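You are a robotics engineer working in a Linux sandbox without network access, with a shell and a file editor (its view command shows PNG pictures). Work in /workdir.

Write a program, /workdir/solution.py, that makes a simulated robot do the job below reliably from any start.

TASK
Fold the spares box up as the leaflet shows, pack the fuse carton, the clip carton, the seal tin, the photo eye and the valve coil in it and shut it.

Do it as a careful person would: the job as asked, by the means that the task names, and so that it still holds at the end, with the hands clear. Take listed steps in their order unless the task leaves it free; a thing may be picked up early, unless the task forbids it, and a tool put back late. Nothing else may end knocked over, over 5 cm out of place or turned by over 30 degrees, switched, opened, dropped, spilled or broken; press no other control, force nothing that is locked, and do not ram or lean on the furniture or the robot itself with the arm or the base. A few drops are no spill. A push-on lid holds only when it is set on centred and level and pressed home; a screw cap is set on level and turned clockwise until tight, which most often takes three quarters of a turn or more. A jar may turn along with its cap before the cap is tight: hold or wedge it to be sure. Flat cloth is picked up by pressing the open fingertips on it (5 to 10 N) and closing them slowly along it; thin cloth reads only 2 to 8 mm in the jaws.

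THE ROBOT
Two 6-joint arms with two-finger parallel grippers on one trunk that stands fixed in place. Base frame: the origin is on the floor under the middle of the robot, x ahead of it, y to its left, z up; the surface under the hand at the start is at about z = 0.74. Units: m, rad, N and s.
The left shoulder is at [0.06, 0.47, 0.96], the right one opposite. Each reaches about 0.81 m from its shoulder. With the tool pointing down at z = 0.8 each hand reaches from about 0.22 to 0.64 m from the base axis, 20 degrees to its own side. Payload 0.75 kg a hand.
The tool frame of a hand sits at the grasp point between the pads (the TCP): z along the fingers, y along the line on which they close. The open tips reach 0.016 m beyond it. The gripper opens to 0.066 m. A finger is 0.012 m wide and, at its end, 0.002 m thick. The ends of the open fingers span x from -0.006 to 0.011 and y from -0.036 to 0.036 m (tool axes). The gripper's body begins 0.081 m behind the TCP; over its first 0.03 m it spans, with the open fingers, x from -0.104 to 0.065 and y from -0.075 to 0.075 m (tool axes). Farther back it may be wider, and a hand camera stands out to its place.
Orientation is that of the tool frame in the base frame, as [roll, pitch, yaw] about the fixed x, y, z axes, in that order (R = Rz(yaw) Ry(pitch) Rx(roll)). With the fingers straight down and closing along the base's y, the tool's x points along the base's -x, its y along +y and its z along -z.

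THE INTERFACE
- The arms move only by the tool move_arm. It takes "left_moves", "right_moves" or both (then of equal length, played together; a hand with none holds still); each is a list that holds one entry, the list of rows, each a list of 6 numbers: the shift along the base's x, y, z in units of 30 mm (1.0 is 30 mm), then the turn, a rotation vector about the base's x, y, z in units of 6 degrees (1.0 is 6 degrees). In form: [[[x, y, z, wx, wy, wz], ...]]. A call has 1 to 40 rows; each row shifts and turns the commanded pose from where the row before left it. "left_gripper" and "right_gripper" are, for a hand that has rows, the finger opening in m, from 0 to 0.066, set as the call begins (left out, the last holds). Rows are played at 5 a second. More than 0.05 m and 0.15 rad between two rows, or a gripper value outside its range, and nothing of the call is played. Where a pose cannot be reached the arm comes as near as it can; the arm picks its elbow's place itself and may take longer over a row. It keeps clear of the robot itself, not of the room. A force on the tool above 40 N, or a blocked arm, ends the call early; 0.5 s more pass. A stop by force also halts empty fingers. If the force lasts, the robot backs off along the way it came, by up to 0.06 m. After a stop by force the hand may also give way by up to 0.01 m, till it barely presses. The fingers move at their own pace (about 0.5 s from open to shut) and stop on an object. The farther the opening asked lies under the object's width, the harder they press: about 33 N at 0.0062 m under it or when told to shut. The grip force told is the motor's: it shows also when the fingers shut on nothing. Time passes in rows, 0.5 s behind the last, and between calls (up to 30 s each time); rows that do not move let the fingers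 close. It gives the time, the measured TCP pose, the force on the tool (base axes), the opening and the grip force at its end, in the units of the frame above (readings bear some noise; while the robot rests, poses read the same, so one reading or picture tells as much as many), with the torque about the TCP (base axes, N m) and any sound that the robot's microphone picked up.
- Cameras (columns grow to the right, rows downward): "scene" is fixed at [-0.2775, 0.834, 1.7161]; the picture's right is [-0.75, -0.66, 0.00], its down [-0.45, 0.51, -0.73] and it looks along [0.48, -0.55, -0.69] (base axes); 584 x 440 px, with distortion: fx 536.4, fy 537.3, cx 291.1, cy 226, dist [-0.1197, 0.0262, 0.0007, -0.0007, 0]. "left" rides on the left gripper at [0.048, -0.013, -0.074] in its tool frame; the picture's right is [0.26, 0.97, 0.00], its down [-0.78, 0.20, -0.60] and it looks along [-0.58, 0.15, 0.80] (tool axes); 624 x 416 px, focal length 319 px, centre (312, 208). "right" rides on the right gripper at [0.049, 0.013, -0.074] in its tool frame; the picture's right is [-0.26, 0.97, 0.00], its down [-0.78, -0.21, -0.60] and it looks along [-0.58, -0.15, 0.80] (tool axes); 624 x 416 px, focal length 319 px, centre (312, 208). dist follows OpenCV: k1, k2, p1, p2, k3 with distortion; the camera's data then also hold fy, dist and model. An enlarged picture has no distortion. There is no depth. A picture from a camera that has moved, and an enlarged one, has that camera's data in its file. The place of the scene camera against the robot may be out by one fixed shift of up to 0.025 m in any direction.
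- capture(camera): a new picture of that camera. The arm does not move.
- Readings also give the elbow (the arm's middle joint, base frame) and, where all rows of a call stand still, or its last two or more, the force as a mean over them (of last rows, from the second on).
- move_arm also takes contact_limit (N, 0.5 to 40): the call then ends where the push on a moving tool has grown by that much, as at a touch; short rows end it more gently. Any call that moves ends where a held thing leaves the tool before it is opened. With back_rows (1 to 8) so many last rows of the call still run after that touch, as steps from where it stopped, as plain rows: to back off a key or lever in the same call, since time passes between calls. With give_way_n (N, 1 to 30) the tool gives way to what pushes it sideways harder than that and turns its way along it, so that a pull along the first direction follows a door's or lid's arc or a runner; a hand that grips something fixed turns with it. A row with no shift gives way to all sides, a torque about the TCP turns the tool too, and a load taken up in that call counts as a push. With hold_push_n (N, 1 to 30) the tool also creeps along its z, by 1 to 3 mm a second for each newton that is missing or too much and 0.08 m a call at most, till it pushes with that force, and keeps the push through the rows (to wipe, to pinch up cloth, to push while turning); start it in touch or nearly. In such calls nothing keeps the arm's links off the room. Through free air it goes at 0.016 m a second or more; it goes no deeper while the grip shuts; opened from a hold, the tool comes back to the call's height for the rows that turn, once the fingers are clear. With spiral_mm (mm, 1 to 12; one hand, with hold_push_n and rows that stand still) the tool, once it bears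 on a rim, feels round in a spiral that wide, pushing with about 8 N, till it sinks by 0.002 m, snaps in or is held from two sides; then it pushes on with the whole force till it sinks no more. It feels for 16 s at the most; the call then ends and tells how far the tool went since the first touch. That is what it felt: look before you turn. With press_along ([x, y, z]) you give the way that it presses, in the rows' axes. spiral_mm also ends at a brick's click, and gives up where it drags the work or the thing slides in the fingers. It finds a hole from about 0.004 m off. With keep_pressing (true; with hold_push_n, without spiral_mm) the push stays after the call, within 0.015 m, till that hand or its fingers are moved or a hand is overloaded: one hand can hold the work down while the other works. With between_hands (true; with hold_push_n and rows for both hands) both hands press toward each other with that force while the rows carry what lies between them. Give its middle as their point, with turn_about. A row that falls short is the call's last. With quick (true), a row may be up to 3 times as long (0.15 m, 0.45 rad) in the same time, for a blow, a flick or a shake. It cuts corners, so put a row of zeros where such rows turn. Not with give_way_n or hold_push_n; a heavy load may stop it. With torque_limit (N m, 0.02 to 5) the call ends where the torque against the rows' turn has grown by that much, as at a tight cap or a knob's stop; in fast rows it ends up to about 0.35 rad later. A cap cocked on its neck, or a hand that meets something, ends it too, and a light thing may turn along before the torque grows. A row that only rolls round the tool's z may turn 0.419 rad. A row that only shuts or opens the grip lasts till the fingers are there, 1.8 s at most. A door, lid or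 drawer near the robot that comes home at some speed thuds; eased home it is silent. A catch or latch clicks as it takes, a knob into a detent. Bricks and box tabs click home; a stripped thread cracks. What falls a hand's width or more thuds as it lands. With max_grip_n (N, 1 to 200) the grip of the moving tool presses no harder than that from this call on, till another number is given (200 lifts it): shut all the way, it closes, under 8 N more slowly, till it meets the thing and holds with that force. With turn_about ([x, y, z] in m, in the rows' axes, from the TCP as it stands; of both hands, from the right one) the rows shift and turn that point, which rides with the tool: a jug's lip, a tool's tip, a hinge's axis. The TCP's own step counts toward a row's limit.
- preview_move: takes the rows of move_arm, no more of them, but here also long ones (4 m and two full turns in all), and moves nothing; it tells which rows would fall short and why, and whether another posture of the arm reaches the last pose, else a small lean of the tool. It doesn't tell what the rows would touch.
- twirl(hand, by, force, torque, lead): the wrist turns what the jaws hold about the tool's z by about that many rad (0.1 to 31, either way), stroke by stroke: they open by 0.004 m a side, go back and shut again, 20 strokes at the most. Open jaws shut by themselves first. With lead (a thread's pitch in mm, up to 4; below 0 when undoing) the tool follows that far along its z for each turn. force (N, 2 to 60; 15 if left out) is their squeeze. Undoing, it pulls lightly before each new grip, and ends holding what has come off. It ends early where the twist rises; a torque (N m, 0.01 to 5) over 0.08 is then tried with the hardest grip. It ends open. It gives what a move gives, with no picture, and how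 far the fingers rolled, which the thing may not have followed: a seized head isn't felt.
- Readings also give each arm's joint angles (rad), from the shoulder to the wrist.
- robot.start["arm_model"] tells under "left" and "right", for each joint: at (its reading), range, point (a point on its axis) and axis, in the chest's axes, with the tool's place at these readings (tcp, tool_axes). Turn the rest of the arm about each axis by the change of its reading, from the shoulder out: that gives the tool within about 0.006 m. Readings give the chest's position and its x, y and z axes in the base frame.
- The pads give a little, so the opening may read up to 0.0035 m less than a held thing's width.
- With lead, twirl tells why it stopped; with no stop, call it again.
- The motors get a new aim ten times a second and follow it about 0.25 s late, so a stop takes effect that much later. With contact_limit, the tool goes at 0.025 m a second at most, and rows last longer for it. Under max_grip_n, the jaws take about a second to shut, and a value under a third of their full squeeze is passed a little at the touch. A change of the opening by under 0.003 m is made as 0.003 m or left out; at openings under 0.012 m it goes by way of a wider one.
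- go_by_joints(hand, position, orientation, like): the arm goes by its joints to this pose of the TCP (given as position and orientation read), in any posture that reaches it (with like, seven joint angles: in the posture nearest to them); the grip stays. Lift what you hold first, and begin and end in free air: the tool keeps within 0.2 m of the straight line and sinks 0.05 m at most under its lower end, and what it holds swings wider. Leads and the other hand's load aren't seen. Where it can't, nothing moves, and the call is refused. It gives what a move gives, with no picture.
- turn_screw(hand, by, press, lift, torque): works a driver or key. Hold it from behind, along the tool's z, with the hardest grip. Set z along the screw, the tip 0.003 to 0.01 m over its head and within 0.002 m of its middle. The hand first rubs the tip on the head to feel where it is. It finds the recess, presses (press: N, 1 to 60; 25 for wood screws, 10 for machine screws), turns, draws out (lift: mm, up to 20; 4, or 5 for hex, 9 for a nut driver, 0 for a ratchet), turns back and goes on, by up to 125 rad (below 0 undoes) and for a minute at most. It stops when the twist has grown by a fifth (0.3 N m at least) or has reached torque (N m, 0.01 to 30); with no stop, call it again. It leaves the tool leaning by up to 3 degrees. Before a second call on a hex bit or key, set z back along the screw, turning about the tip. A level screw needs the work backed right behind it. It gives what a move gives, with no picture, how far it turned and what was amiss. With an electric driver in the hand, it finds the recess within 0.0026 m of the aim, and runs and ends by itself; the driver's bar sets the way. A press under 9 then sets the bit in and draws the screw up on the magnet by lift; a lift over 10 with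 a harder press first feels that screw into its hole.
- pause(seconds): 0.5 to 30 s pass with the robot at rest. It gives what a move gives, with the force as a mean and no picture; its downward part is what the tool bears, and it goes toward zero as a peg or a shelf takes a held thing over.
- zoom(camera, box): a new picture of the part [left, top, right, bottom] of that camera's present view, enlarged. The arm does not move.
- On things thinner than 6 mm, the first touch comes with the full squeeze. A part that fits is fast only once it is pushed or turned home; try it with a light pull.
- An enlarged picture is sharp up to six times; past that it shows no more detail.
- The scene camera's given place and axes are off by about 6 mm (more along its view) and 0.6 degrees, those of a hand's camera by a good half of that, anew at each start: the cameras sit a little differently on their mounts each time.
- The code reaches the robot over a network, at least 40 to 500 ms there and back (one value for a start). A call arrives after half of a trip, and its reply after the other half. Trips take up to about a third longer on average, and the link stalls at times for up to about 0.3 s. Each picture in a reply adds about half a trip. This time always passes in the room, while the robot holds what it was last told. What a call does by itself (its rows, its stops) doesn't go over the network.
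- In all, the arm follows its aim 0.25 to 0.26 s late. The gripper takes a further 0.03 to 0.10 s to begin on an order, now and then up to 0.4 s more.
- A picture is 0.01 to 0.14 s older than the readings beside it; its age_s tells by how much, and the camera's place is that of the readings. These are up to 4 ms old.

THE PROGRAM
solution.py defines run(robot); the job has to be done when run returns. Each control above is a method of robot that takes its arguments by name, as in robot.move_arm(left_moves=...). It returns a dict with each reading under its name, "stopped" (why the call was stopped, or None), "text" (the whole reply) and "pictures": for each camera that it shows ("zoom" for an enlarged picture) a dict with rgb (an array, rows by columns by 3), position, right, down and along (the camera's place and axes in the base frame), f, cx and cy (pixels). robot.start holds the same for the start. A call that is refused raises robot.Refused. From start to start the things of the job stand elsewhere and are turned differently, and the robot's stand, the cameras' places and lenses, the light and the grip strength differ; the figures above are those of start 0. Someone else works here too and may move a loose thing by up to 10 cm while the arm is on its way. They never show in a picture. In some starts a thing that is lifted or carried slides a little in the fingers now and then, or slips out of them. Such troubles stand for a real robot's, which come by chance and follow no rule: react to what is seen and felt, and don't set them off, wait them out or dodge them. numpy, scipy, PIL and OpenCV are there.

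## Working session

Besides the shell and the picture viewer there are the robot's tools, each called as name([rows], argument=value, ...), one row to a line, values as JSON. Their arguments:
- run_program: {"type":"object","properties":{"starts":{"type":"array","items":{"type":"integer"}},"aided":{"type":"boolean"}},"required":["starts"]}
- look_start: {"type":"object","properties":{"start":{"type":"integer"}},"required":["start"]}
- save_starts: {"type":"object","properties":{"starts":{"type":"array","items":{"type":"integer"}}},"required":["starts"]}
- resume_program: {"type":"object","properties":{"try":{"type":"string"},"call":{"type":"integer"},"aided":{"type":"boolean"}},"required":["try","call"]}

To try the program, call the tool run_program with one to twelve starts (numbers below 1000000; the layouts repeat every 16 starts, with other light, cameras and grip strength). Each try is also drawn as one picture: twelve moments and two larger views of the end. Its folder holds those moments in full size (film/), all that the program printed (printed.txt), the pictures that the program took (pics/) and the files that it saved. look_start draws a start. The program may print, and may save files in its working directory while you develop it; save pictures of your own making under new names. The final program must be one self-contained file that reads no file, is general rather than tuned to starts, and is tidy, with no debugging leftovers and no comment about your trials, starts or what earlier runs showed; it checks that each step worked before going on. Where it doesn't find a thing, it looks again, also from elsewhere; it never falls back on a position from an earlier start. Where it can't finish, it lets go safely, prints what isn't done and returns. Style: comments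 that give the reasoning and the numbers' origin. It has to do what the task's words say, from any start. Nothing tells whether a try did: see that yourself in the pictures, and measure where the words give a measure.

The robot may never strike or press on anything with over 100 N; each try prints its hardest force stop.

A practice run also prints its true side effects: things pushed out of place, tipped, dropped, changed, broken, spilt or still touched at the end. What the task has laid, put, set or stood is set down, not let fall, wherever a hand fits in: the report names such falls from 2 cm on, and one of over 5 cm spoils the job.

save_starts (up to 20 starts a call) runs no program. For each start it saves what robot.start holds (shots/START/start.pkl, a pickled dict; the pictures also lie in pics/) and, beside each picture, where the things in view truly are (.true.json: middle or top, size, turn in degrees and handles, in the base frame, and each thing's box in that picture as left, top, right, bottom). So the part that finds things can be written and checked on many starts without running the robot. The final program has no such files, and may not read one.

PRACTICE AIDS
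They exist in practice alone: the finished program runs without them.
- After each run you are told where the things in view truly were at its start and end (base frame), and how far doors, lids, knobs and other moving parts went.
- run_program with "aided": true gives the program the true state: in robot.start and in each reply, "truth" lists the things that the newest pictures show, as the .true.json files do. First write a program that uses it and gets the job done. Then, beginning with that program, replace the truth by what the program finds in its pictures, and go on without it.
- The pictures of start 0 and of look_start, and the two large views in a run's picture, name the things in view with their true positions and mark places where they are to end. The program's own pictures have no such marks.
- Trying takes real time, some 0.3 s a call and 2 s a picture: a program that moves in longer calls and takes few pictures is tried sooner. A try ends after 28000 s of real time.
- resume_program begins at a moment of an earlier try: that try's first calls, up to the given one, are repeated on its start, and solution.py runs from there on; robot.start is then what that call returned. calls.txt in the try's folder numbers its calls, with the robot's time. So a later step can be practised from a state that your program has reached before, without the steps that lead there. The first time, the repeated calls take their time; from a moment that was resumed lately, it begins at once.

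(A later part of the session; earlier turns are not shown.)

```bash
cd /workdir && cat src/c_arm.py
```

```text
# -------------------------------------------------------------------------------------- arms

JOINTS = [0, 1, 3, 4, 5, 6]  # the third of the seven readings belongs to no joint
# Each joint rests this far (rad) short of its command, held by friction, and gives way to a
# load like a spring (N mm / rad). Both as measured on these arms, from shoulder to wrist.
SLACK = vec(0.0028, 0.0125, 0.0075, 0.004, 0.0055, 0.003)
STIFFNESS = 1000 * vec(62, 285, 240, 90, 125, 10)
SAG = 10.0  # an arm's weight bends it as this force at its wrist would
PLATFORM = vec(180, 110)  # the robot keeps its hands off its platform, which ends at this x and z
REACH = 585.0  # shoulder to wrist; at 606 mm the elbow is straight and steers no more


class Arm:
    """One arm: its kinematics, its calibration and the state of its commands."""

    def __init__(self, start, name):
        self.name = name
        self.side = 1 if name == 'left' else -1
        model = start['arm_model'][name]
        chest = (1000 * start['chest position'][2] - TABLE_HEIGHT) * UP
        self.home = np.array(model['at'])[JOINTS]
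        self.limits = np.array(model['range'])[JOINTS]
        self.points = 1000 * np.array(model['point'])[JOINTS] + chest
        self.axes = unit(np.array(model['axis'])[JOINTS])
        x, _, z = np.array(model['tool_axes'])
        self.home_tool = pose(tool_axes(z, x), 1000 * np.array(model['tcp']) + chest)
        self.shoulder = self.points[1]
        self.read(start)

        tcp = 1000 * np.array(start[name + '_position']) - TABLE_HEIGHT * UP
        roll, pitch, yaw = start[name + '_orientation']
        axes = rotation(yaw * UP) @ rotation(pitch * Y) @ rotation(roll * X)
        lens = start['pictures'][name]
        camera = pose(tool_axes(lens['along'], np.array(lens['right'])),
                      1000 * np.array(lens['position']) - TABLE_HEIGHT * UP)
        self.mount = inverse(pose(axes, tcp)) @ camera
        self.calibrate(np.zeros(18))

        self.aim = self.q  # the readings that the last move was to end at
        self.sent = self.q + self.sag(self.q)  # the joints' present order
        self.command = self.chain(self.sent)[-1]  # the same as a pose, which the next row starts from
        self.way = np.zeros(6)  # the way each joint went last
        self.load = np.zeros(6)  # the part of the command that makes a push
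        self.touch = TIP  # where on the tool that push acts

    def read(self, reply):
        self.q = np.array(reply[self.name + '_joint angles'])[JOINTS]
        self.width = 1000 * reply[self.name + '_gripper_width']
        self.force = np.array(reply[self.name + '_force'])

    def calibrate(self, errors):
        """Errors: six joint offsets, then the twists of the arm's stand and of its camera."""
        self.errors = errors
        self.stand = shifted(turn_about(self.shoulder, errors[9:12]), errors[6:9])
        self.eye = self.mount @ nudge(errors[12:])

    def chain(self, q):
        """What the joints do to each link, and last the tool's pose as the robot reckons it."""
        links = [np.eye(4)]
        for point, axis, turn in zip(self.points, self.axes, q - self.home):
            links.append(links[-1] @ turn_about(point, axis * turn))
        return links[:6] + [links[6] @ self.home_tool]

    def tool(self, q=None):
        return self.stand @ self.chain((self.q if q is None else q) + self.errors[:6])[-1]

    def aimed(self):
        return self.tool(self.aim)

    def camera(self, q=None):
        return self.tool(q) @ self.eye

    def levers(self, q, point):
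        """How a point of the tool moves with each joint."""
        *links, tool = self.chain(q)
        point = apply(tool, point)
        return np.array([cross(link[:3, :3] @ axis, point - apply(link, on_axis))
                         for link, axis, on_axis in zip(links, self.axes, self.points)])

    def give(self, q, point, force):
        """How far past q the joints are ordered to exert that force at a point of the tool."""
        return self.levers(q, point) @ force / STIFFNESS

    def sag(self, q):
        return self.give(q, WRIST, SAG * UP)

    def span(self, T):
        """Distance from shoulder to wrist."""
        return length(apply(T, WRIST) - apply(self.stand, self.shoulder))

    def solve(self, T):
        """Joint readings for the pose, with the elbow up and the wrist bent down; or None."""
        move = inverse(self.stand) @ T @ inverse(self.home_tool)
        a, (_, shoulder, elbow, _, wrist, _) = self.axes, self.points
        goal = apply(move, wrist) - shoulder
        upper, fore = elbow - shoulder, wrist - elbow
        cosine = (goal @ goal - upper @ upper - fore @ fore) / (2 * length(upper) * length(fore))
        if abs(cosine) > 0.999:
            return None
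        q = np.zeros(6)
        q[0] = angle_about(a[0], upper + fore, goal)
        bent = angle_about(a[2], upper, fore)
        q[2] = np.sign(bent) * np.arccos(cosine) - bent
        R = rotation(a[0] * q[0])
        q[1] = angle_about(a[1], upper + rotation(a[2] * q[2]) @ fore, R.T @ goal)
        # The last three axes meet in the wrist and make up the rest of the turn.
        rest = (R @ rotation(a[1] * q[1]) @ rotation(a[2] * q[2])).T @ move[:3, :3]
        bent = angle_about(a[4], a[3], a[5])
        q[4] = np.sign(bent) * np.arccos(np.clip(a[3] @ rest @ a[5], -1, 1)) - bent
        R = rotation(a[4] * q[4])
        q[3] = angle_about(a[3], R @ a[5], rest @ a[5])
        q[5] = angle_about(a[5], a[4], (rotation(a[3] * q[3]) @ R).T @ rest @ a[4])
        q = wrapped(q + self.home - self.errors[:6])
        return q if (q > self.limits[:, 0]).all() and (q < self.limits[:, 1]).all() else None

    def ease(self, T, press=0):
        """The smallest margin of a pose, in millimetres or degrees; it should be above zero.

        A wrist that is nearly straight or far rolled may flip over between two rows. To press,
        the hand is ordered down and toward the robot, and even that order must clear the platform.
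        """
        q = self.solve(T)
        if q is None:
            return -99
        roll, bend, spin = np.degrees(abs(q[3:]))
        ordered = hand_points(self.chain(q + self.give(q, TIP, -press * UP))[-1], OPEN)
        room = (ordered[:, ::2] - PLATFORM).max(axis=1).min()
        return min(REACH - self.span(T), bend - 14, (85 - roll) / 2, (165 - spin) / 2, room)

    def follow(self, poses):
        path = [self.solve(T) for T in poses]
        if any(q is None for q in path):
            raise Trouble(f'the {self.name} arm cannot reach that far')
        if len(path) > 1 and abs(np.diff(path, axis=0)).max() > np.pi:
            raise Trouble(f'the {self.name} wrist cannot turn that far')
        return path

    def line(self, T, pace=15, start=None):
        """A straight path to T, with at most pace mm and 0.1 rad to a row."""
        A = self.aimed() if start is None else start
        d = difference(A, T)
        rows = int(max(length(d[:3]) / pace, length(d[3:]) / 0.1)) + 1
        return self.follow([pose(rotation(t * d[3:]) @ A[:3, :3], A[:3, 3] + t * d[:3])
                            for t in np.arange(1, rows + 1) / rows])

    def carry(self, q, point):
        """The first three joints alone bring the TCP to the point, so the wrist cannot flip."""
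        q = q.copy()
        for _ in range(6):
            J = self.levers(q, np.zeros(3))[:3]
            q[:3] += np.linalg.solve(J @ J.T + 100 * np.eye(3), J @ (point - self.tool(q)[:3, 3]))
        return q

    def glide(self, start, end):
        """Through free air: the TCP on a straight line, the wrist's joints evenly."""
        a, b = self.tool(start)[:3, 3], self.tool(end)[:3, 3]
        rows = int(max(abs(end - start).max() / 0.14, length(b - a) / 40)) + 1
        return [self.carry(start + t * (end - start), a + t * (b - a)) for t in np.arange(1, rows + 1) / rows]

    def commands(self, path, forces, take_up):
        """Tool poses to order so that the joints really pass the path and push as asked.

        Every joint that is to move is ordered past its goal by its slack. With take_up an
        extra first row only takes up that slack, so that all joints set off together.
        """
        free = self.sent - self.load
        at = self.aim if self.load.any() else self.q
        orders = []
        for k, q in enumerate(path):
            moves = abs(q - at) > 0.0011  # one step of the readings
            self.way = np.where(moves, np.sign(q - at), self.way)
            lead = self.sag(q) + self.way * SLACK
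            if take_up and k == 0:
                orders.append(np.where(moves, at + lead, free) + self.load)
            at, free = np.where(moves, q, at), np.where(moves, q + lead, free)
            self.load = self.give(q, self.touch, forces[min(k, len(forces) - 1)])
            orders.append(free + self.load)
        self.sent, self.aim = orders[-1], path[-1]
        return [self.chain(q)[-1] for q in orders]

    def infer_order(self, before):
        """Rows are only steps, and the robot may cut them short, so their sum drifts.

        A joint that has moved sits at the edge of its slack, and any other lies within it.
        """
        lag = self.sent - self.q - self.sag(self.q)
        miss = lag - self.way * SLACK
        doubt = np.clip(0.3 * miss, -SLACK, SLACK)  # friction is not the same twice
        moved = (self.q - before) * self.way > 0.001
        self.sent = self.sent - np.where(moved, miss - doubt, lag - np.clip(lag, -SLACK, SLACK))
        self.command = self.chain(self.sent)[-1]

    def spring(self, shift):
        """The force that it takes to bend the arm by that shift of its fingertips."""
        levers = self.levers(self.q, TIP)
        return np.linalg.solve(levers.T @ (levers / STIFFNESS[:, None]), shift)

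    def trim_press(self, force):
        """Have the next row make up for a press that is clearly off; friction blurs it by 8 N."""
        excess = self.force[2] - force
        if excess < -8 or excess > 12:
            self.command = self.chain(self.sent - self.give(self.q, TIP, (excess - 3 * np.sign(excess)) * UP))[-1]
            return True
        return False

    def forget_command(self):
        self.aim = self.sent = self.q
        self.way, self.load = np.zeros(6), np.zeros(6)


class Rig:
    """Both arms, and every call to the robot."""

    def __init__(self, robot):
        self.robot = robot
        self.left, self.right = self.arms = [Arm(robot.start, n) for n in ('left', 'right')]
        self.clicks = 0

    def note(self, reply):
        for arm in self.arms:
            arm.read(reply)
        self.clicks += str(reply.get('heard', '')).count('click')
        return reply

    def send(self, poses, grip, options):
        """Order the poses, cut into rows under the limits of 50 mm and 0.15 rad.

        Returns why the robot stopped, or None.
        """
        rows = {arm: [] for arm in poses}
        for goals in zip(*poses.values()):
            steps = [difference(arm.command, T) for arm, T in zip(poses, goals)]
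            parts = int(max(max(length(d[:3]) / 48, length(d[3:]) / 0.145) for d in steps)) + 1
            for arm, T, d in zip(poses, goals, steps):
                rows[arm] += [(np.r_[d[:3] / 30, np.degrees(d[3:]) / 6] / parts).tolist()] * parts
                arm.command = T
        widths = {arm.name + '_gripper': float(np.clip(w / 1000, 0, 0.066)) for arm, w in grip.items()}
        for k in range(0, max(map(len, rows.values())), 40):
            moves = {arm.name + '_moves': [rows[arm][k:k + 40]] for arm in rows}
            stopped = self.note(self.robot.move_arm(**moves, **widths, **options))['stopped']
            if stopped:
                # After a stop the robot takes the measured poses of both arms as their orders.
                for arm in self.arms:
                    arm.command = arm.chain(arm.q)[-1]
                return stopped
        return None

    def order(self, poses, grip, options):
        """The same, but after a stop a hand that was pinning the box is made to press again."""
        idle = {arm: [arm.command] * 2 for arm in self.arms if arm not in poses}
        stopped = self.send(poses, grip, options)
        if stopped:
            for arm in self.arms if idle and self.send(idle, {}, {}) else poses:
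                arm.forget_command()
        return stopped

    def play(self, paths, grip=None, push=None, take_up=True, learn=True, **options):
        """Move arms along joint paths, one entry to a row.

        grip: openings to set. push: a force for the hand to exert, or one for each row.
        A stop by force is Trouble, unless the hands were told to push.
        """
        rows = max(map(len, paths.values()))
        paths = {arm: list(path) + [path[-1]] * (rows - len(path)) for arm, path in paths.items()}
        before = {arm: arm.q for arm in paths}
        orders = {arm: arm.commands(path, np.atleast_2d((push or {}).get(arm, np.zeros(3))), take_up)
                  for arm, path in paths.items()}
        stopped = self.order(orders, grip or {}, options)
        if not stopped:
            for arm in paths:
                if learn and not arm.load.any():
                    arm.infer_order(before[arm])
        elif 'left the tool' in stopped:  # card that slides out of the fingers is no obstacle
            k = np.argmin(sum(abs(np.array(path) - arm.q).sum(axis=1) for arm, path in paths.items()))
            self.play({arm: path[k:] for arm, path in paths.items()}, grip, None, False, learn, **options)
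        elif not push:
            raise Trouble('a hand met something')

    def go(self, arm, T, pace=15, width=None, within=None, **options):
        self.play({arm: arm.line(T, pace)}, None if width is None else {arm: width}, **options)
        if within:
            self.settle(arm, within)

    def settle(self, arm, within, tries=3):
        for _ in range(tries):
            if length(difference(arm.tool(), arm.aimed())[:3]) > within:
                self.play({arm: [arm.aim]}, take_up=False)

    def relax(self, arm):
        """Stop pushing: the arm is ordered to where it is."""
        arm.forget_command()
        arm.sent = arm.q + arm.sag(arm.q)
        self.order({arm: [arm.chain(arm.sent)[-1]]}, {}, {})

    def squeeze(self, arm, width, force):
        """A row that moves nothing else lasts until the fingers are there."""
        self.order({arm: [arm.command]}, {arm: width}, {'max_grip_n': force})

    def pause(self, seconds):
        self.note(self.robot.pause(seconds=seconds))

    def photograph(self, arm):
        self.pause(0.5)  # the arm follows late, and a picture is older than its readings
        return self.robot.capture(camera=arm.name)['pictures'][arm.name]
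```

```bash
cd /workdir && cat src/h_pack.py src/j_run.py
```

```text
# ----------------------------------------------------------------------------------- packing

GRIP_FORCE = 12.0  # holds several times a part's weight and spares the light cartons
GRIP_HEIGHT = 8.0  # fingertips just under a part's middle

Move = namedtuple('Move', 'arm grip goal')  # grip: the tool's pose in the part's frame


def part_points(lie):
    rim = corners(lie.size)[1::2]
    return apply(lie.pose, np.linspace(rim[:, None], rim[None], 7).reshape(-1, 3))


def note_parts(bench, view):
    """Note where the view shows parts, and return those."""
    seen = {part: lie for part in PARTS if (lie := measure_part(view, part))}
    bench.lies.update(seen)
    return seen


def look_about(bench, target, distance):
    arm = bench.left if target[1] > 0 else bench.right
    bench.withdraw(bench.other(arm))
    return bench.views(arm, target, unit(X + 0.6 * unit((target - arm.shoulder) * (1, 1, 0))), distance)


def find_part(bench, part):
    """Look where it was last seen, then all over the table, then all over from other sides."""
    spots = [vec(x, way * y, 0) for x, y in ((360, 350), (520, 300), (270, 300), (320, 490), (560, 480), (620, 150), (380, 100))
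             for way in (-1, 1)]
    last = bench.lies.pop(part, None)
    if last:
        spots = [last.pose[:3, 3], *sorted(spots, key=lambda spot: length(spot - last.pose[:3, 3]))]
    for sides in (1, 3):
        for spot in spots:
            for view in islice(look_about(bench, spot, 330), sides):
                if part in note_parts(bench, view):
                    return
    raise Trouble(f'the {part.name} is not to be found')


def obstacles_to(bench, part):
    card = bench.box.cloud()
    return np.vstack([card[card[:, 2] > 5]] + [part_points(lie) for p, lie in bench.lies.items() if p != part])


def grips(lie):
    """Grips across the part's breadth: upright ones first, and those that stay off the far things."""
    ranked = []
    for lean, roll, yaw in product(range(-36, 37, 12), (0, 8, -8), range(0, 360, 30 if is_round(lie.size) else 180)):
        R = rotation(np.radians(yaw) * UP) @ rotation(np.radians(roll) * X) @ rotation(np.radians(lean) * Y)
        R = R @ tool_axes(-UP, X)
        grip = pose(R, (GRIP_HEIGHT + abs(roll) / 6) * UP - R @ TIP)
        beyond = max(0, apply(lie.pose @ grip, BODY_POINTS)[:, 0].max() - 600)  # the leaflet stands there
        ranked.append((abs(lean) + 3 * abs(roll) + beyond / 3, grip))
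    return [grip for _, grip in sorted(ranked, key=lambda entry: entry[0])]


def plan_move(bench, part, goals):
    """An arm and a grip that serve where the part lies and at one of the goals; or None."""
    lie, obstacles = bench.lies[part], obstacles_to(bench, part)

    def works(arm, T):
        return (arm.span(T) < REACH - 15  # an arm near full stretch steers too coarsely
                and min(arm.ease(T), arm.ease(lifted(T, 75))) > 0 and clearance(T, lie.size[1] + 7, obstacles) > 0)

    for grip, arm in product(grips(lie), sorted(bench.arms, key=lambda arm: -arm.side * lie.pose[1, 3])):
        if works(arm, lie.pose @ grip):
            goal = next((goal for goal in goals if works(arm, goal @ grip)), None)
            if goal is not None:
                return Move(arm, grip, goal)
    return None


def look_down(bench, arm, T):
    """From just above a grip, and enough to the camera's side to have all of the part in the picture."""
    bench.go(arm, T @ pose(p=(16, 0, -70)), width=OPEN)
    return bench.view(arm)


def holds(arm, lie):
    return abs(arm.width - (lie.size[1] - 1.5)) < 4  # the pads give, so it reads up to 3.5 mm less


def pick_up(bench, part, move):
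    """Grip the part, unless a last look from just above shows that it has been moved."""
    arm, lie = move.arm, bench.lies[part]
    T, obstacles = lie.pose @ move.grip, obstacles_to(bench, part)
    openings = [w for w in (OPEN, lie.size[1] + 16) if clearance(T, w, obstacles) > 4]
    width = min(OPEN, max(openings, default=lie.size[1] + 8))
    bench.make_room(bench.other(arm), [backed(T, 65), lifted(move.goal @ move.grip, 70)])
    bench.travel(arm, backed(T, 65), OPEN)
    seen = measure_part(bench.view(arm), part)
    if not seen or seen.size != lie.size:
        find_part(bench, part)
        return False
    # A round part has no yaw, and the others look the same after half a turn.
    turn = 0 if is_round(lie.size) else wrapped(2 * difference(lie.pose, seen.pose)[5]) / 2
    bench.lies[part] = Lie(pose(rotation(turn * UP) @ lie.pose[:3, :3], seen.pose[:3, 3]), lie.size)
    if length(difference(lie.pose, seen.pose)[:3]) > 12 or abs(turn) > 0.25:
        return False
    T = bench.lies[part].pose @ move.grip
    bench.go(arm, backed(T, 25), width=width, within=1.5)
    bench.go(arm, T, 6, within=1.5)
    bench.squeeze(arm, 0, GRIP_FORCE)
    if not holds(arm, lie):
        raise Trouble(f'the {part.name} was not between the fingers')
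    return True


def move_part(bench, part, move, height):
    """Pick the part up, carry it at that height, set it down at the goal and see how it lies."""
    if not pick_up(bench, part, move):
        return
    arm, lie, T = move.arm, bench.lies[part], move.goal @ move.grip
    above, = arm.follow([lifted(T, height)])
    bench.lies[part] = lie
    bench.go(arm, lifted(arm.aimed(), height), 10)
    if holds(arm, lie):
        bench.play({arm: arm.glide(arm.aim, above) + [above]}, take_up=False)
        bench.settle(arm, 1.5)
    if holds(arm, lie):
        bench.lies[part] = Lie(move.goal, lie.size)
        bench.go(arm, lifted(T, 10), 8, within=1.5)
        bench.go(arm, T, 4, within=1)
        bench.squeeze(arm, lie.size[1] + 7, 200)
        bench.go(arm, backed(T, 75), 10)
        bench.squeeze(arm, OPEN, 200)
        if part in note_parts(bench, bench.view(arm)):
            return
    find_part(bench, part)


def work_area(bench):
    """Points over which the blank will pass as it is turned square and moved about."""
    start, goal = bench.box.place, bench.squared_place(MIDDLE_X, -35)
    places = [*np.linspace(start, goal, 6), *(bench.squared_place(x, y) for x in (360, 425) for y in (-85, 40))]
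    return np.vstack([bench.box.changed(place=place).cloud()[::3] for place in places]) * (1, 1, 0)


def is_aside(area, point):
    return length(area - point).min() > 52  # half a part's diagonal, and room for the blank to stray


def shows_table(view, point):
    points = point + np.vstack([np.c_[radius * AROUND, np.zeros(len(AROUND))] for radius in (15, 30, 45)])
    return view.sample(view.project(apply(inverse(view.camera), points)))[3].mean() > 0.95


def put_aside(bench, part, area):
    """Move the part to a bare spot beside the work area, where its arm reaches it well."""
    way = np.sign(bench.lies[part].pose[1, 3])
    spots = [vec(x, way * y, 0) for y in (370, 430, 465) for x in (400, 315, 485, 360, 440, 280)]
    for view in look_about(bench, vec(400, way * 430, 0), 360):
        note_parts(bench, view)
        others = [lie.pose[:3, 3] for p, lie in bench.lies.items() if p != part]
        bare = [spot for spot in spots if is_aside(area, spot) and shows_table(view, spot)
                and all(length(spot - other) > 80 for other in others)]
        move = plan_move(bench, part, [on_table(*spot[:2], yaw) for spot in bare for yaw in np.arange(12) * np.pi / 6])
        if move:
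            return move_part(bench, part, move, 40)
    raise Trouble(f'the {part.name} cannot be moved')


def clear_work_area(bench):
    area = work_area(bench)
    for part in PARTS:
        if part not in bench.lies:
            find_part(bench, part)
    for part in sorted(PARTS, key=lambda part: -abs(bench.lies[part].pose[1, 3])):
        bench.until(lambda: part in bench.lies and is_aside(area, bench.lies[part].pose[:3, 3]),
                    lambda _: put_aside(bench, part, area), 5, lambda: find_part(bench, part))


def slot_poses(box, part):
    """Lengthwise along y, either way round. The doubled front wall shifts the rows back by 3.5 mm."""
    x, row = part.slot
    middle = box.point((x, 3.5 + 36 * row * box.hand, CARD))
    return [pose(rotation((box.place[2] + turn) * UP), middle) for turn in (np.pi / 2, -np.pi / 2)]


def is_packed(bench, part):
    """In its slot, and so clear of where the wings and the flap come down."""
    if part not in bench.lies:
        return False
    lie = bench.lies[part]
    points = apply(inverse(bench.box.frame()), part_points(lie))
    off = difference(lie.pose, slot_poses(bench.box, part)[0])
    return length(off[:2]) < 12 and (abs(points - (0, 3.5, 0)) < (82, 76, 45)).all()


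def place_box(bench):
    """Square in the middle, where it stays for packing and shutting."""
    bench.set_up('packing', FRONT, -40, MIDDLE_X, 0, [(0, 0), (0, 30)], lambda box: [], turned=4)
    bench.withdraw(*bench.arms)


def pack(bench, part):
    def step(_):
        move = plan_move(bench, part, slot_poses(bench.box, part))
        if move:
            move_part(bench, part, move, 70)  # over the walls, which are 56 mm high
            bench.see(BACK if move.arm is bench.arm_at(BACK) else FRONT, 0)
        else:
            put_aside(bench, part, work_area(bench))

    def look_again():
        bench.see(FRONT, -40)
        find_part(bench, part)

    find_part(bench, part)
    bench.until(lambda: is_packed(bench, part), step, 6, look_again)
# ----------------------------------------------------------------------------------- the job

STEPS = [('find the blank', Bench.calibrate),
         ('clear the work area', clear_work_area),
         *[(f'fold up the {side(u)}', fold_side, u) for u in (FAR, NEAR)],
         *[(f'turn in the {ear(u, v)}', fold_ear, u, v) for v in (BACK, FRONT) for u in (NEAR, FAR)],
         ('raise and lock the front wall', fold_front),
         *[(f'crease the {wing(u)}', fold_wing, u) for u in (NEAR, FAR)],
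         ('crease the flap', fold_flap),
         ('set the box square', place_box),
         *[(f'pack the {part.name}', pack, part) for part in PARTS],
         ('shut the lid', shut_lid),
         ('press it home', press_home)]


def run(robot):
    bench = Bench(robot)
    for k, (what, step, *arguments) in enumerate(STEPS):
        try:
            step(bench, *arguments)
        except (Trouble, robot.Refused) as trouble:
            print(f'Could not {what}: {trouble}.')
            print('Not done:', '; '.join(what for what, *_ in STEPS[k:]))
            break
    try:
        bench.let_go()
        for arm in bench.arms:
            bench.park(arm)
    except (Trouble, robot.Refused) as trouble:
        print(f'The hands are not clear: {trouble}.')
```

```bash
cd /workdir && cat src/d_box.py src/f_bench.py
```

```text
# ----------------------------------------------------------------------------------- the box
# Measured on pictures of the flat blank. The box's frame has its origin under the middle of
# the base, y toward the lid and x away from the robot. Hinges lie in the middle of the card.

CARD = 3.0
SIDE_X, END_Y, EAR_Y = 96.4, 81.6, 78.2  # hinges of the sides, the end walls and the ears
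TOP_Y, INNER_Y, EDGE_Y = 134.7, 141.5, 192.8  # the front wall's two further hinges, its edge
LID_Y, FLAP_Y, WING_X = 134.5, 287.6, 92.0
SIDE_HEIGHT, WING_DEPTH, FLAP_DEPTH = 53.6, 45.0, 44.4
NEAR, FAR = -1, 1
FRONT, BACK = -1, 1

Panel = namedtuple('Panel', 'parent hinge axis outline')


def side(u):
    return 'near side' if u == NEAR else 'far side'


def ear(u, v):
    return side(u).replace('side', 'front ear' if v == FRONT else 'back ear')


def wing(u):
    return side(u).replace('side', 'wing')


def blank_panels():
    def whole(*half):
        return [*half, *[(-x, y) for x, y in half[::-1]]]

    panels = {
        'base': (None, (0, 0), X, whole((SIDE_X, -END_Y), (SIDE_X, END_Y))),
        'front wall': ('base', (0, -END_Y), -X, whole((98, -TOP_Y), (98, -END_Y))),
        'wall top': ('front wall', (0, -TOP_Y), -X, whole((94.2, -INNER_Y), (94.2, -TOP_Y))),
        'inner wall': ('wall top', (0, -INNER_Y), -X, whole((91.3, -EDGE_Y), (94.2, -INNER_Y))),
        'back wall': ('base', (0, END_Y), X, whole((96.6, END_Y), (96.6, LID_Y))),
        'lid': ('back wall', (0, LID_Y), X, whole((WING_X, LID_Y), (WING_X, FLAP_Y))),
        'flap': ('lid', (0, FLAP_Y), X, whole((87, FLAP_Y), (75.6, FLAP_Y + FLAP_DEPTH))),
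    }
    for u in (NEAR, FAR):
        panels[side(u)] = ('base', (u * SIDE_X, 0), -u * Y, vec(u, 1) * [
            (SIDE_X, -EAR_Y), (150, -EAR_Y), (150, EAR_Y), (SIDE_X, EAR_Y)])
        for v in (FRONT, BACK):
            panels[ear(u, v)] = (side(u), (0, v * EAR_Y), v * X, vec(u, v) * [
                (99.5, EAR_Y), (148, EAR_Y), (148, 118), (138, 138.2), (99.5, 138.2)])
        panels[wing(u)] = ('lid', (u * WING_X, 0), -u * Y, vec(u, 1) * [
            (WING_X, 139), (110, 147), (125, 165), (137, 189.7), (137, 263), (WING_X, 279.5)])
        panels[side(u).replace('side', 'tab')] = ('inner wall', (0, 0), X, vec(u, -1) * [
            (36, EDGE_Y), (37.5, 195.8), (69.5, 195.8), (71, EDGE_Y)])
    return {name: Panel(parent, vec(*hinge, CARD / 2), axis, np.array(outline, float))
            for name, (parent, hinge, axis, outline) in panels.items()}


PANELS = blank_panels()
HINGES = [name for name in PANELS if name != 'base' and 'tab' not in name]
EARS = [name for name in HINGES if name.endswith(' ear')]
STOPPED = ('front wall', 'wall top', 'back wall', 'lid')  # other panels keep these from going past square


def rims(outline):
    """Start, end and outward normal of each edge of a convex outline."""
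    for a, b in zip(outline, np.roll(outline, -1, axis=0)):
        normal = unit(vec(b[1] - a[1], a[0] - b[0]))
        yield a, b, normal * np.sign(normal @ (a - outline.mean(axis=0)))


def panel_points(outline):
    """Points all over a panel, for keeping the hands clear of it."""
    grid = np.array(list(product(*map(np.arange, outline.min(axis=0), outline.max(axis=0), (9, 9)))))
    for a, _, normal in rims(outline):
        grid = grid[(grid - a) @ normal <= 0]
    points = np.vstack([grid] + [np.linspace(a, b, int(length(b - a) / 5) + 2) for a, b, _ in rims(outline)])
    return np.c_[points, np.full(len(points), CARD / 2)]


POINTS = {name: panel_points(panel.outline) for name, panel in PANELS.items()}


class Box:
    """Where the box lies (x, y, yaw) and how far its creases are folded."""

    def __init__(self, place, angles=None):
        self.place = np.array(place, float)
        self.angles = dict.fromkeys(HINGES, 0.0) | (angles or {})
        # 1 with the lid to the robot's left. The blank is symmetric, so the other case is
        # the same job in a mirror.
        self.hand = 1 if np.cos(self.place[2]) > 0 else -1

    def changed(self, angles=None, place=None):
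        box = Box(self.place if place is None else place, self.angles | (angles or {}))
        box.hand = self.hand
        return box

    def frame(self):
        return on_table(*self.place) @ np.diag([self.hand, 1, 1, 1])

    def point(self, p):
        return apply(self.frame(), p)

    def along(self, v):
        return self.frame()[:3, :3] @ v

    def frames(self):
        frames = {'base': self.frame()}
        for name, panel in list(PANELS.items())[1:]:
            fold = np.radians(self.angles.get(name, 0)) * panel.axis
            frames[name] = frames[panel.parent] @ turn_about(panel.hinge, fold)
        return frames

    def cloud(self):
        return np.vstack([apply(T, POINTS[name]) for name, T in self.frames().items()])


def on_lid(back, lid, r, depth=0):
    """The point r from the lid's hinge and depth to its inside, with these two creases folded."""
    return (vec(0, END_Y, CARD / 2) + (LID_Y - END_Y) * ray(back)
            + r * ray(back + lid) + depth * ray(back + lid + 90))


def on_inner_wall(front, roll, r, share):
    """A point on the inner wall's outside; the wall top takes that share of the whole roll."""
    point = (vec(0, END_Y, CARD / 2) + (TOP_Y - END_Y) * ray(front)
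             + (INNER_Y - TOP_Y) * ray(front + min(90, share * roll))
             + r * ray(front + roll) - CARD / 2 * ray(front + roll + 90))
    return point * (1, -1, 1)
# --------------------------------------------------------------------------------- the bench

MIDDLE_X = 375.0  # both arms reach all of the box here, and the hands clear the robot's platform
PIN_FORCE = 18.0  # more than the crease's moment asks, yet safely under the robot's force stop


def finger_pose(box, tip, z, closing, width, camera):
    """One fingertip at tip and the other that far along the closing line; all in box axes."""
    closing = unit(box.along(closing))
    x = cross(closing, box.along(z))
    R = tool_axes(cross(x, closing), x * np.sign(x @ box.along(camera)))
    return tip_at(box.point(tip) + closing * width / 2, R)


def leaning_pose(box, arm, tip, z, closing, width, camera, toward, least=0):
    """The same, with the wrist leant about the closing line as far as the arm's reach asks."""
    def at(lean):
        return finger_pose(box, tip, unit(z) * cosd(lean) - toward * sind(lean), closing, width, camera)

    leans = np.arange(least, 46, 5)
    return at(np.interp(20 - REACH, [-arm.span(at(lean)) for lean in leans], leans))


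def grip_pose(box, tip, z, camera):
    """The middle between the fingertips at tip; all in box axes."""
    R = tool_axes(box.along(z), box.along(camera))
    return pose(R, box.point(tip) - R @ TIP)


def pressing_pose(arm, point, tilt, swing=0, roll=0):
    """Shut fingertips on the point, the wrist tilted toward the shoulder, the camera toward the robot."""
    away = rotation(swing * UP) @ unit((point - arm.shoulder) * (1, 1, 0))
    R = tool_axes(away * sind(tilt) - UP * cosd(tilt), arm.side * cross(away, UP))
    return tip_at(point, R @ rotation(arm.side * roll * UP))


def viewing_pose(arm, target, heading, slant, distance):
    """The target shows 15 degrees above the picture's middle, where no finger hides it."""
    sight = heading * sind(slant) - UP * cosd(slant)
    R = tool_axes(sight, -heading) @ tool_axes(arm.mount[:3, :3] @ vec(0, -sind(15), cosd(15)), X).T
    return pose(R, target - distance * sight - R @ arm.mount[:3, 3])


class Bench(Rig):
    """What is known of the box and the parts, and the moves that all steps share."""

    def __init__(self, robot):
        super().__init__(robot)
        self.box = None
        self.near_x = None  # where a panel's edge is put to be pinched from the robot's side
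        self.lies = {}  # how each part lay when it was last seen
        self.tints = {}
        self.pins = {}  # for an arm that pins the box, the step that it does so for

    def arm_at(self, end):
        """The arm on the side of the box's FRONT or BACK."""
        return self.left if end * self.box.hand > 0 else self.right

    def other(self, arm):
        return self.right if arm is self.left else self.left

    # ---- getting about

    def way_out(self, arm, q):
        """Up until the box is cleared, then toward the arm's own side; the wrist stays as it is."""
        start = arm.tool(q)[:3, 3]
        top = self.box.cloud()[:, 2].max() if self.box else 0
        rise = max(0, max(120, top + 45) - start[2])
        aside = arm.side * 80 * np.clip((250 - arm.side * start[1]) / 150, 0, 1) * Y
        shares = np.linspace(0, 1, int(rise / 25) + 2)[1:] ** 1.4  # setting off gently
        shifts = [*np.outer(shares, rise * UP), rise * UP + aside / 2, rise * UP + aside]
        return [q := arm.carry(q, start + shift) for shift in shifts]

    def travel(self, arm, T, width):
        self.pins.pop(arm, None)
        goal, = arm.follow([T])
        up, down = self.way_out(arm, arm.aim), self.way_out(arm, goal)[::-1]
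        path = arm.glide(up[-1], down[0]) + down[1:] + [goal]
        if arm.aimed()[2, 3] > 200:
            path = arm.glide(arm.aim, down[0]) + down[1:] + [goal]
        elif abs(width - arm.width) > 3:  # the fingers move only once they are clear
            self.play({arm: up}, take_up=False)
        else:
            path = up + path
        self.play({arm: path}, {arm: width}, take_up=False, max_grip_n=200)

    def withdraw(self, *arms):
        """Hands that are near the box go up and to their own sides."""
        near = [arm for arm in arms if arm.aimed()[2, 3] < 115 or arm.side * arm.aimed()[1, 3] < 170]
        for arm in near:
            self.pins.pop(arm, None)
        if near:
            self.play({arm: self.way_out(arm, arm.aim) for arm in near}, take_up=False)

    def park(self, arm):
        self.travel(arm, pose(tool_axes(-UP, -X), (320, arm.side * 400, 260)), OPEN)

    def make_room(self, arm, poses):
        """Get the arm off the box and out of the way of these poses of the other hand."""
        self.withdraw(arm)
        if min(clearance(T, OPEN, hand_points(arm.aimed(), OPEN)) for T in poses) < 25:
            self.park(arm)

    def let_go(self):
        """From any state: stop pushing, loosen the fingers, back off along them, withdraw."""
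        self.pins.clear()
        for arm in self.arms:
            if arm.tool()[2, 3] < 200:
                self.relax(arm)
                loose = {arm: arm.width + 8} if arm.width > 1 else None
                away = arm.carry(arm.q, backed(arm.tool(), 40)[:3, 3])
                self.play({arm: [arm.q] * 2 + arm.glide(arm.q, away)}, loose, {arm: np.zeros(3)}, max_grip_n=200)
        self.withdraw(*self.arms)

    # ---- looking

    def view(self, arm):
        view = View(self.photograph(arm), arm, self.tints.get(arm))
        self.tints[arm] = view.tint  # from the first picture, which shows mostly table
        return view

    def views(self, arm, target, heading, distance, slants=(25, 15, 5, 35, 45)):
        """Pictures of the target, each from another side."""
        other = self.other(arm)
        obstacles = np.vstack([hand_points(other.aimed(), other.width)] + ([self.box.cloud()] if self.box else []))
        for turn in (0, 0.6, -0.6, 1.2, -1.2):
            for slant in slants:
                T = viewing_pose(arm, target, rotation(turn * UP) @ heading, slant, distance)
                if T[0, 3] > 215 and arm.ease(T) > 0 and clearance(T, OPEN, obstacles) > 25:
                    self.travel(arm, T, OPEN)
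                    yield self.view(arm)
                    break

    def see(self, end, y, expected=None, **how):
        """Measure the box about that y, with the arm at that end. expected: creases just worked."""
        arm, expected = self.arm_at(end), expected or {}
        self.box = box = self.box.changed(expected)
        for view in self.views(arm, box.point((0, y, 20)), -arm.side * Y, 320, **how):
            found = measure_box(view, box, expected)
            if not found:  # it may have been moved
                place = search_box(view, box, box.place[2] + np.radians(np.arange(-30, 31, 5)))[0]
                found = measure_box(view, box.changed(place=place), expected)
            if found:
                self.box = found
                return
        raise Trouble('the box is not to be made out')

    def find_blank(self):
        for arm, x, y in ((self.left, 420, 30), (self.right, 420, -30), (self.left, 420, 200), (self.right, 420, -200)):
            for view in self.views(arm, vec(x, y, 0), X, 400):
                # The blank looks much the same end for end, so both ways round are tried.
                boxes = [Box(search_box(view, Box((x, y, 0)), np.radians(np.arange(start, start + 180, 5)))[0])
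                         for start in (-90, 90)]
                sighting, box = max(((sight_blank(view, box), box) for box in boxes), key=lambda s: s[0].share)
                if sighting.share > GOOD_SHARE:
                    self.box = box
                    return sighting
            self.park(arm)
        raise Trouble('the blank is not to be found')

    def calibrate(self):
        """The first arm looks again at the end, which shows whether the blank has lain still."""
        for arm in sorted(self.arms, key=lambda arm: -arm.side * arm.tool()[1, 3]):
            self.park(arm)
            self.view(arm)
        for _ in range(3):
            sightings = [self.find_blank()]
            first, guess = sightings[0].arm, self.box.place
            for arm, number in ((first, 7), (self.other(first), 8), (first, 1)):
                for q in calibration_views(arm, self.box, number):
                    self.play({arm: arm.glide(arm.aim, q) + [q]}, take_up=False)
                    sighting = sight_blank(self.view(arm), self.box)
                    if sighting.share > GOOD_SHARE:
                        sightings.append(sighting)
                    place, misfits = adjust(self.arms, sightings, guess)
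                    self.box = Box(place)
                self.park(arm)
            if len(sightings) >= 13 and sightings[-1].arm is first and misfits.max() < 8:
                # The blank was laid where the table bears it and nothing is in its way.
                self.near_x = np.clip(place[0] - 150, 255, 275)
                return
        raise Trouble('the views of the blank do not agree')

    # ---- pinning and moving the box

    def pinning_pose(self, arm, box, shift, spots, hands, folds):
        """The pose to press on one of the spots that leaves most room to the other hand; or None.

        The box has yet to be brought to its place, so the pose must also serve that shift before.
        """
        obstacles = np.vstack([hand_points(T, OPEN) for T in hands] + [box.changed(f).cloud() for f in [{}, *folds]])
        obstacles = obstacles[obstacles[:, 2] > 8][::2]
        best, chosen = -10, None
        for spot, tilt, swing, roll in product(spots, range(8, 49, 8), (0, -0.5, 0.5), np.arange(8) * np.pi / 4):
            T = pressing_pose(arm, box.point((*spot, CARD)), tilt, swing, roll)
            margin = min(apply(T, BODY_POINTS)[:, 2].min(), clearance(T, 0, obstacles) - 5)
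            for there in (T, shifted(T, -shift)):
                ease = arm.ease(there, PIN_FORCE) if margin > best else 0
                margin = min(margin, ease) if ease > 0 else -99
            if margin > best:
                best, chosen = margin, T
        return chosen

    def press(self, arm, T, force):
        self.travel(arm, lifted(T, 12), 0)
        self.settle(arm, 3)
        arm.touch = TIP
        path = arm.line(lifted(T, 1), 5)
        self.play({arm: path + path[-1:]}, push={arm: np.outer((0, 0.5, 1), -force * UP)})
        if length(difference(arm.tool(), T)[:3]) > 15:
            raise Trouble('a hand does not come down to press')
        if arm.trim_press(force):
            self.bear_down(arm, force)

    def bear_down(self, arm, force):
        for _ in range(2):
            self.play({arm: [arm.aim]}, push={arm: -force * UP}, take_up=False)
            if not arm.trim_press(force):
                return

    def drag(self, steps, forces):
        """Pressing hands take along what they press on, in short legs, pulling harder where they lag.

        The table holds back with 0.3 of their press, and a fingertip would slip at twice that.
        The pull starts at half of it: the arms are soft, and too much would carry them far past.
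        """
        pulls = {arm: 0.15 * forces[arm] * unit(poses[-1][:3, 3] - arm.aimed()[:3, 3] + 1e-6) * (1, 1, 0)
                 for arm, poses in steps.items()}
        rows = max(map(len, steps.values()))
        for k in range(0, rows + 20, 5):
            self.play({arm: arm.follow(poses[k:k + 5] or poses[-1:]) for arm, poses in steps.items()},
                      push={arm: pulls[arm] - forces[arm] * UP for arm in steps}, take_up=k == 0)
            lags = {arm: difference(arm.tool(), arm.aimed())[:3] * (1, 1, 0) for arm in steps}
            if k + 5 >= rows and max(map(length, lags.values())) < 5:
                break
            for arm, lag in lags.items():
                arm.trim_press(forces[arm])
                pull = pulls[arm] + 0.7 * arm.spring(lag) * (1, 1, 0)
                pulls[arm] = pull * min(1, 0.6 * forces[arm] / length(pull))
        for arm, lag in lags.items():  # it stays where it has got to
            arm.aim = arm.carry(arm.aim, arm.aimed()[:3, 3] - lag)

    def square(self, goal):
        """Both hands press the blank, on base and lid, and bring it to the goal."""
        start = self.box.place
        spots = {self.arm_at(FRONT): (0, -30, CARD), self.arm_at(BACK): (0, 200, CARD)}

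        def pressing(arm, share):
            point = self.box.changed(place=start + share * (goal - start)).point(spots[arm])
            tilts = np.arange(5, 61, 5)
            spans = [-arm.span(pressing_pose(arm, point, tilt)) for tilt in tilts]
            return pressing_pose(arm, point, np.interp(45 - REACH, spans, tilts))

        # A hand that hardly moves is the pivot. Pressing hard, it would brake the other.
        ways = {arm: length(difference(pressing(arm, 0), pressing(arm, 1))[:3]) + 1 for arm in spots}
        forces = {arm: 7 + 11 * way / max(ways.values()) for arm, way in ways.items()}
        for arm in self.arms:
            self.park(arm)
        for arm in spots:
            self.press(arm, pressing(arm, 0), forces[arm])
        shares = np.linspace(0, 1, int(max(ways.values()) / 8) + 3)[1:]
        self.drag({arm: [lifted(pressing(arm, share), 1) for share in shares] for arm in spots}, forces)
        self.box = self.box.changed(place=goal)
        self.withdraw(*self.arms)
        self.see(FRONT, -60)

    def squared_place(self, x, y):
        """The place at x and y, square to the robot; y counts toward the lid."""
        return vec(x, y * self.box.hand, np.pi * np.round(self.box.place[2] / np.pi))

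    def set_up(self, step, end, look_at, x, y, spots, hands, folds=(), turned=9):
        """Bring the box to x, y for the arm at that end to work on, and pin it with the other.

        hands(box) gives poses of the working hand, and folds are states of the box, that the
        pinning hand has to keep clear of.
        """
        worker, arm, goal = self.arm_at(end), self.arm_at(-end), self.squared_place(x, y)
        for _ in range(5):
            shift = self.box.changed(place=goal).point(look_at * Y) - self.box.point(look_at * Y)
            pinned = self.pins.get(arm) == step
            # A pinned box may stray a little farther before it is worth the trouble.
            askew = abs(self.box.place[2] - goal[2]) > np.radians(turned + 3 * pinned)
            if pinned and not askew and length(shift) < 12:
                return
            if not pinned and not askew:
                there = self.box.changed(place=self.box.place + shift)
                T = self.pinning_pose(arm, there, shift, spots, hands(there), folds)
                if T is not None:
                    self.make_room(worker, [shifted(T, 120 * UP - shift), shifted(T, -shift), T])
                    self.press(arm, shifted(T, -shift), PIN_FORCE)
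                    self.pins[arm] = step
            if askew or self.pins.get(arm) != step:
                self.square(goal)
                continue
            if length(shift) > 9:
                before = arm.tool()
                shares = np.linspace(0, 1, int(length(shift) / 10) + 2)
                self.drag({arm: [shifted(arm.aimed(), share * shift) for share in shares]}, {arm: 15})
                self.bear_down(arm, PIN_FORCE)
                self.box = self.box.changed(place=self.box.place + difference(before, arm.tool())[:3] * (1, 1, 0))
            self.see(end, look_at)
            tip = apply(inverse(self.box.frame()) @ arm.tool(), TIP)
            if length(tip[:2] - spots).min() > 18:  # the box has slid from under the fingers
                self.withdraw(arm)
        if self.pins.get(arm) != step:
            raise Trouble('the box does not come into place')

    def until(self, done, step, tries, look_again):
        """Repeat a step, which begins from whatever state it finds, until its work is done."""
        reason = f'it is not done after {tries} tries'
        for attempt in range(tries):
            if done():
                return
            try:
                step(attempt)
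            except Trouble as trouble:
                reason = str(trouble)
                self.let_go()
                look_again()
        if not done():
            raise Trouble(reason)

    def recheck(self, end, y, *names):
        """For until(): a look that takes these creases as unknown."""
        return lambda: self.see(end, y, {name: self.box.angles[name] for name in names})
```

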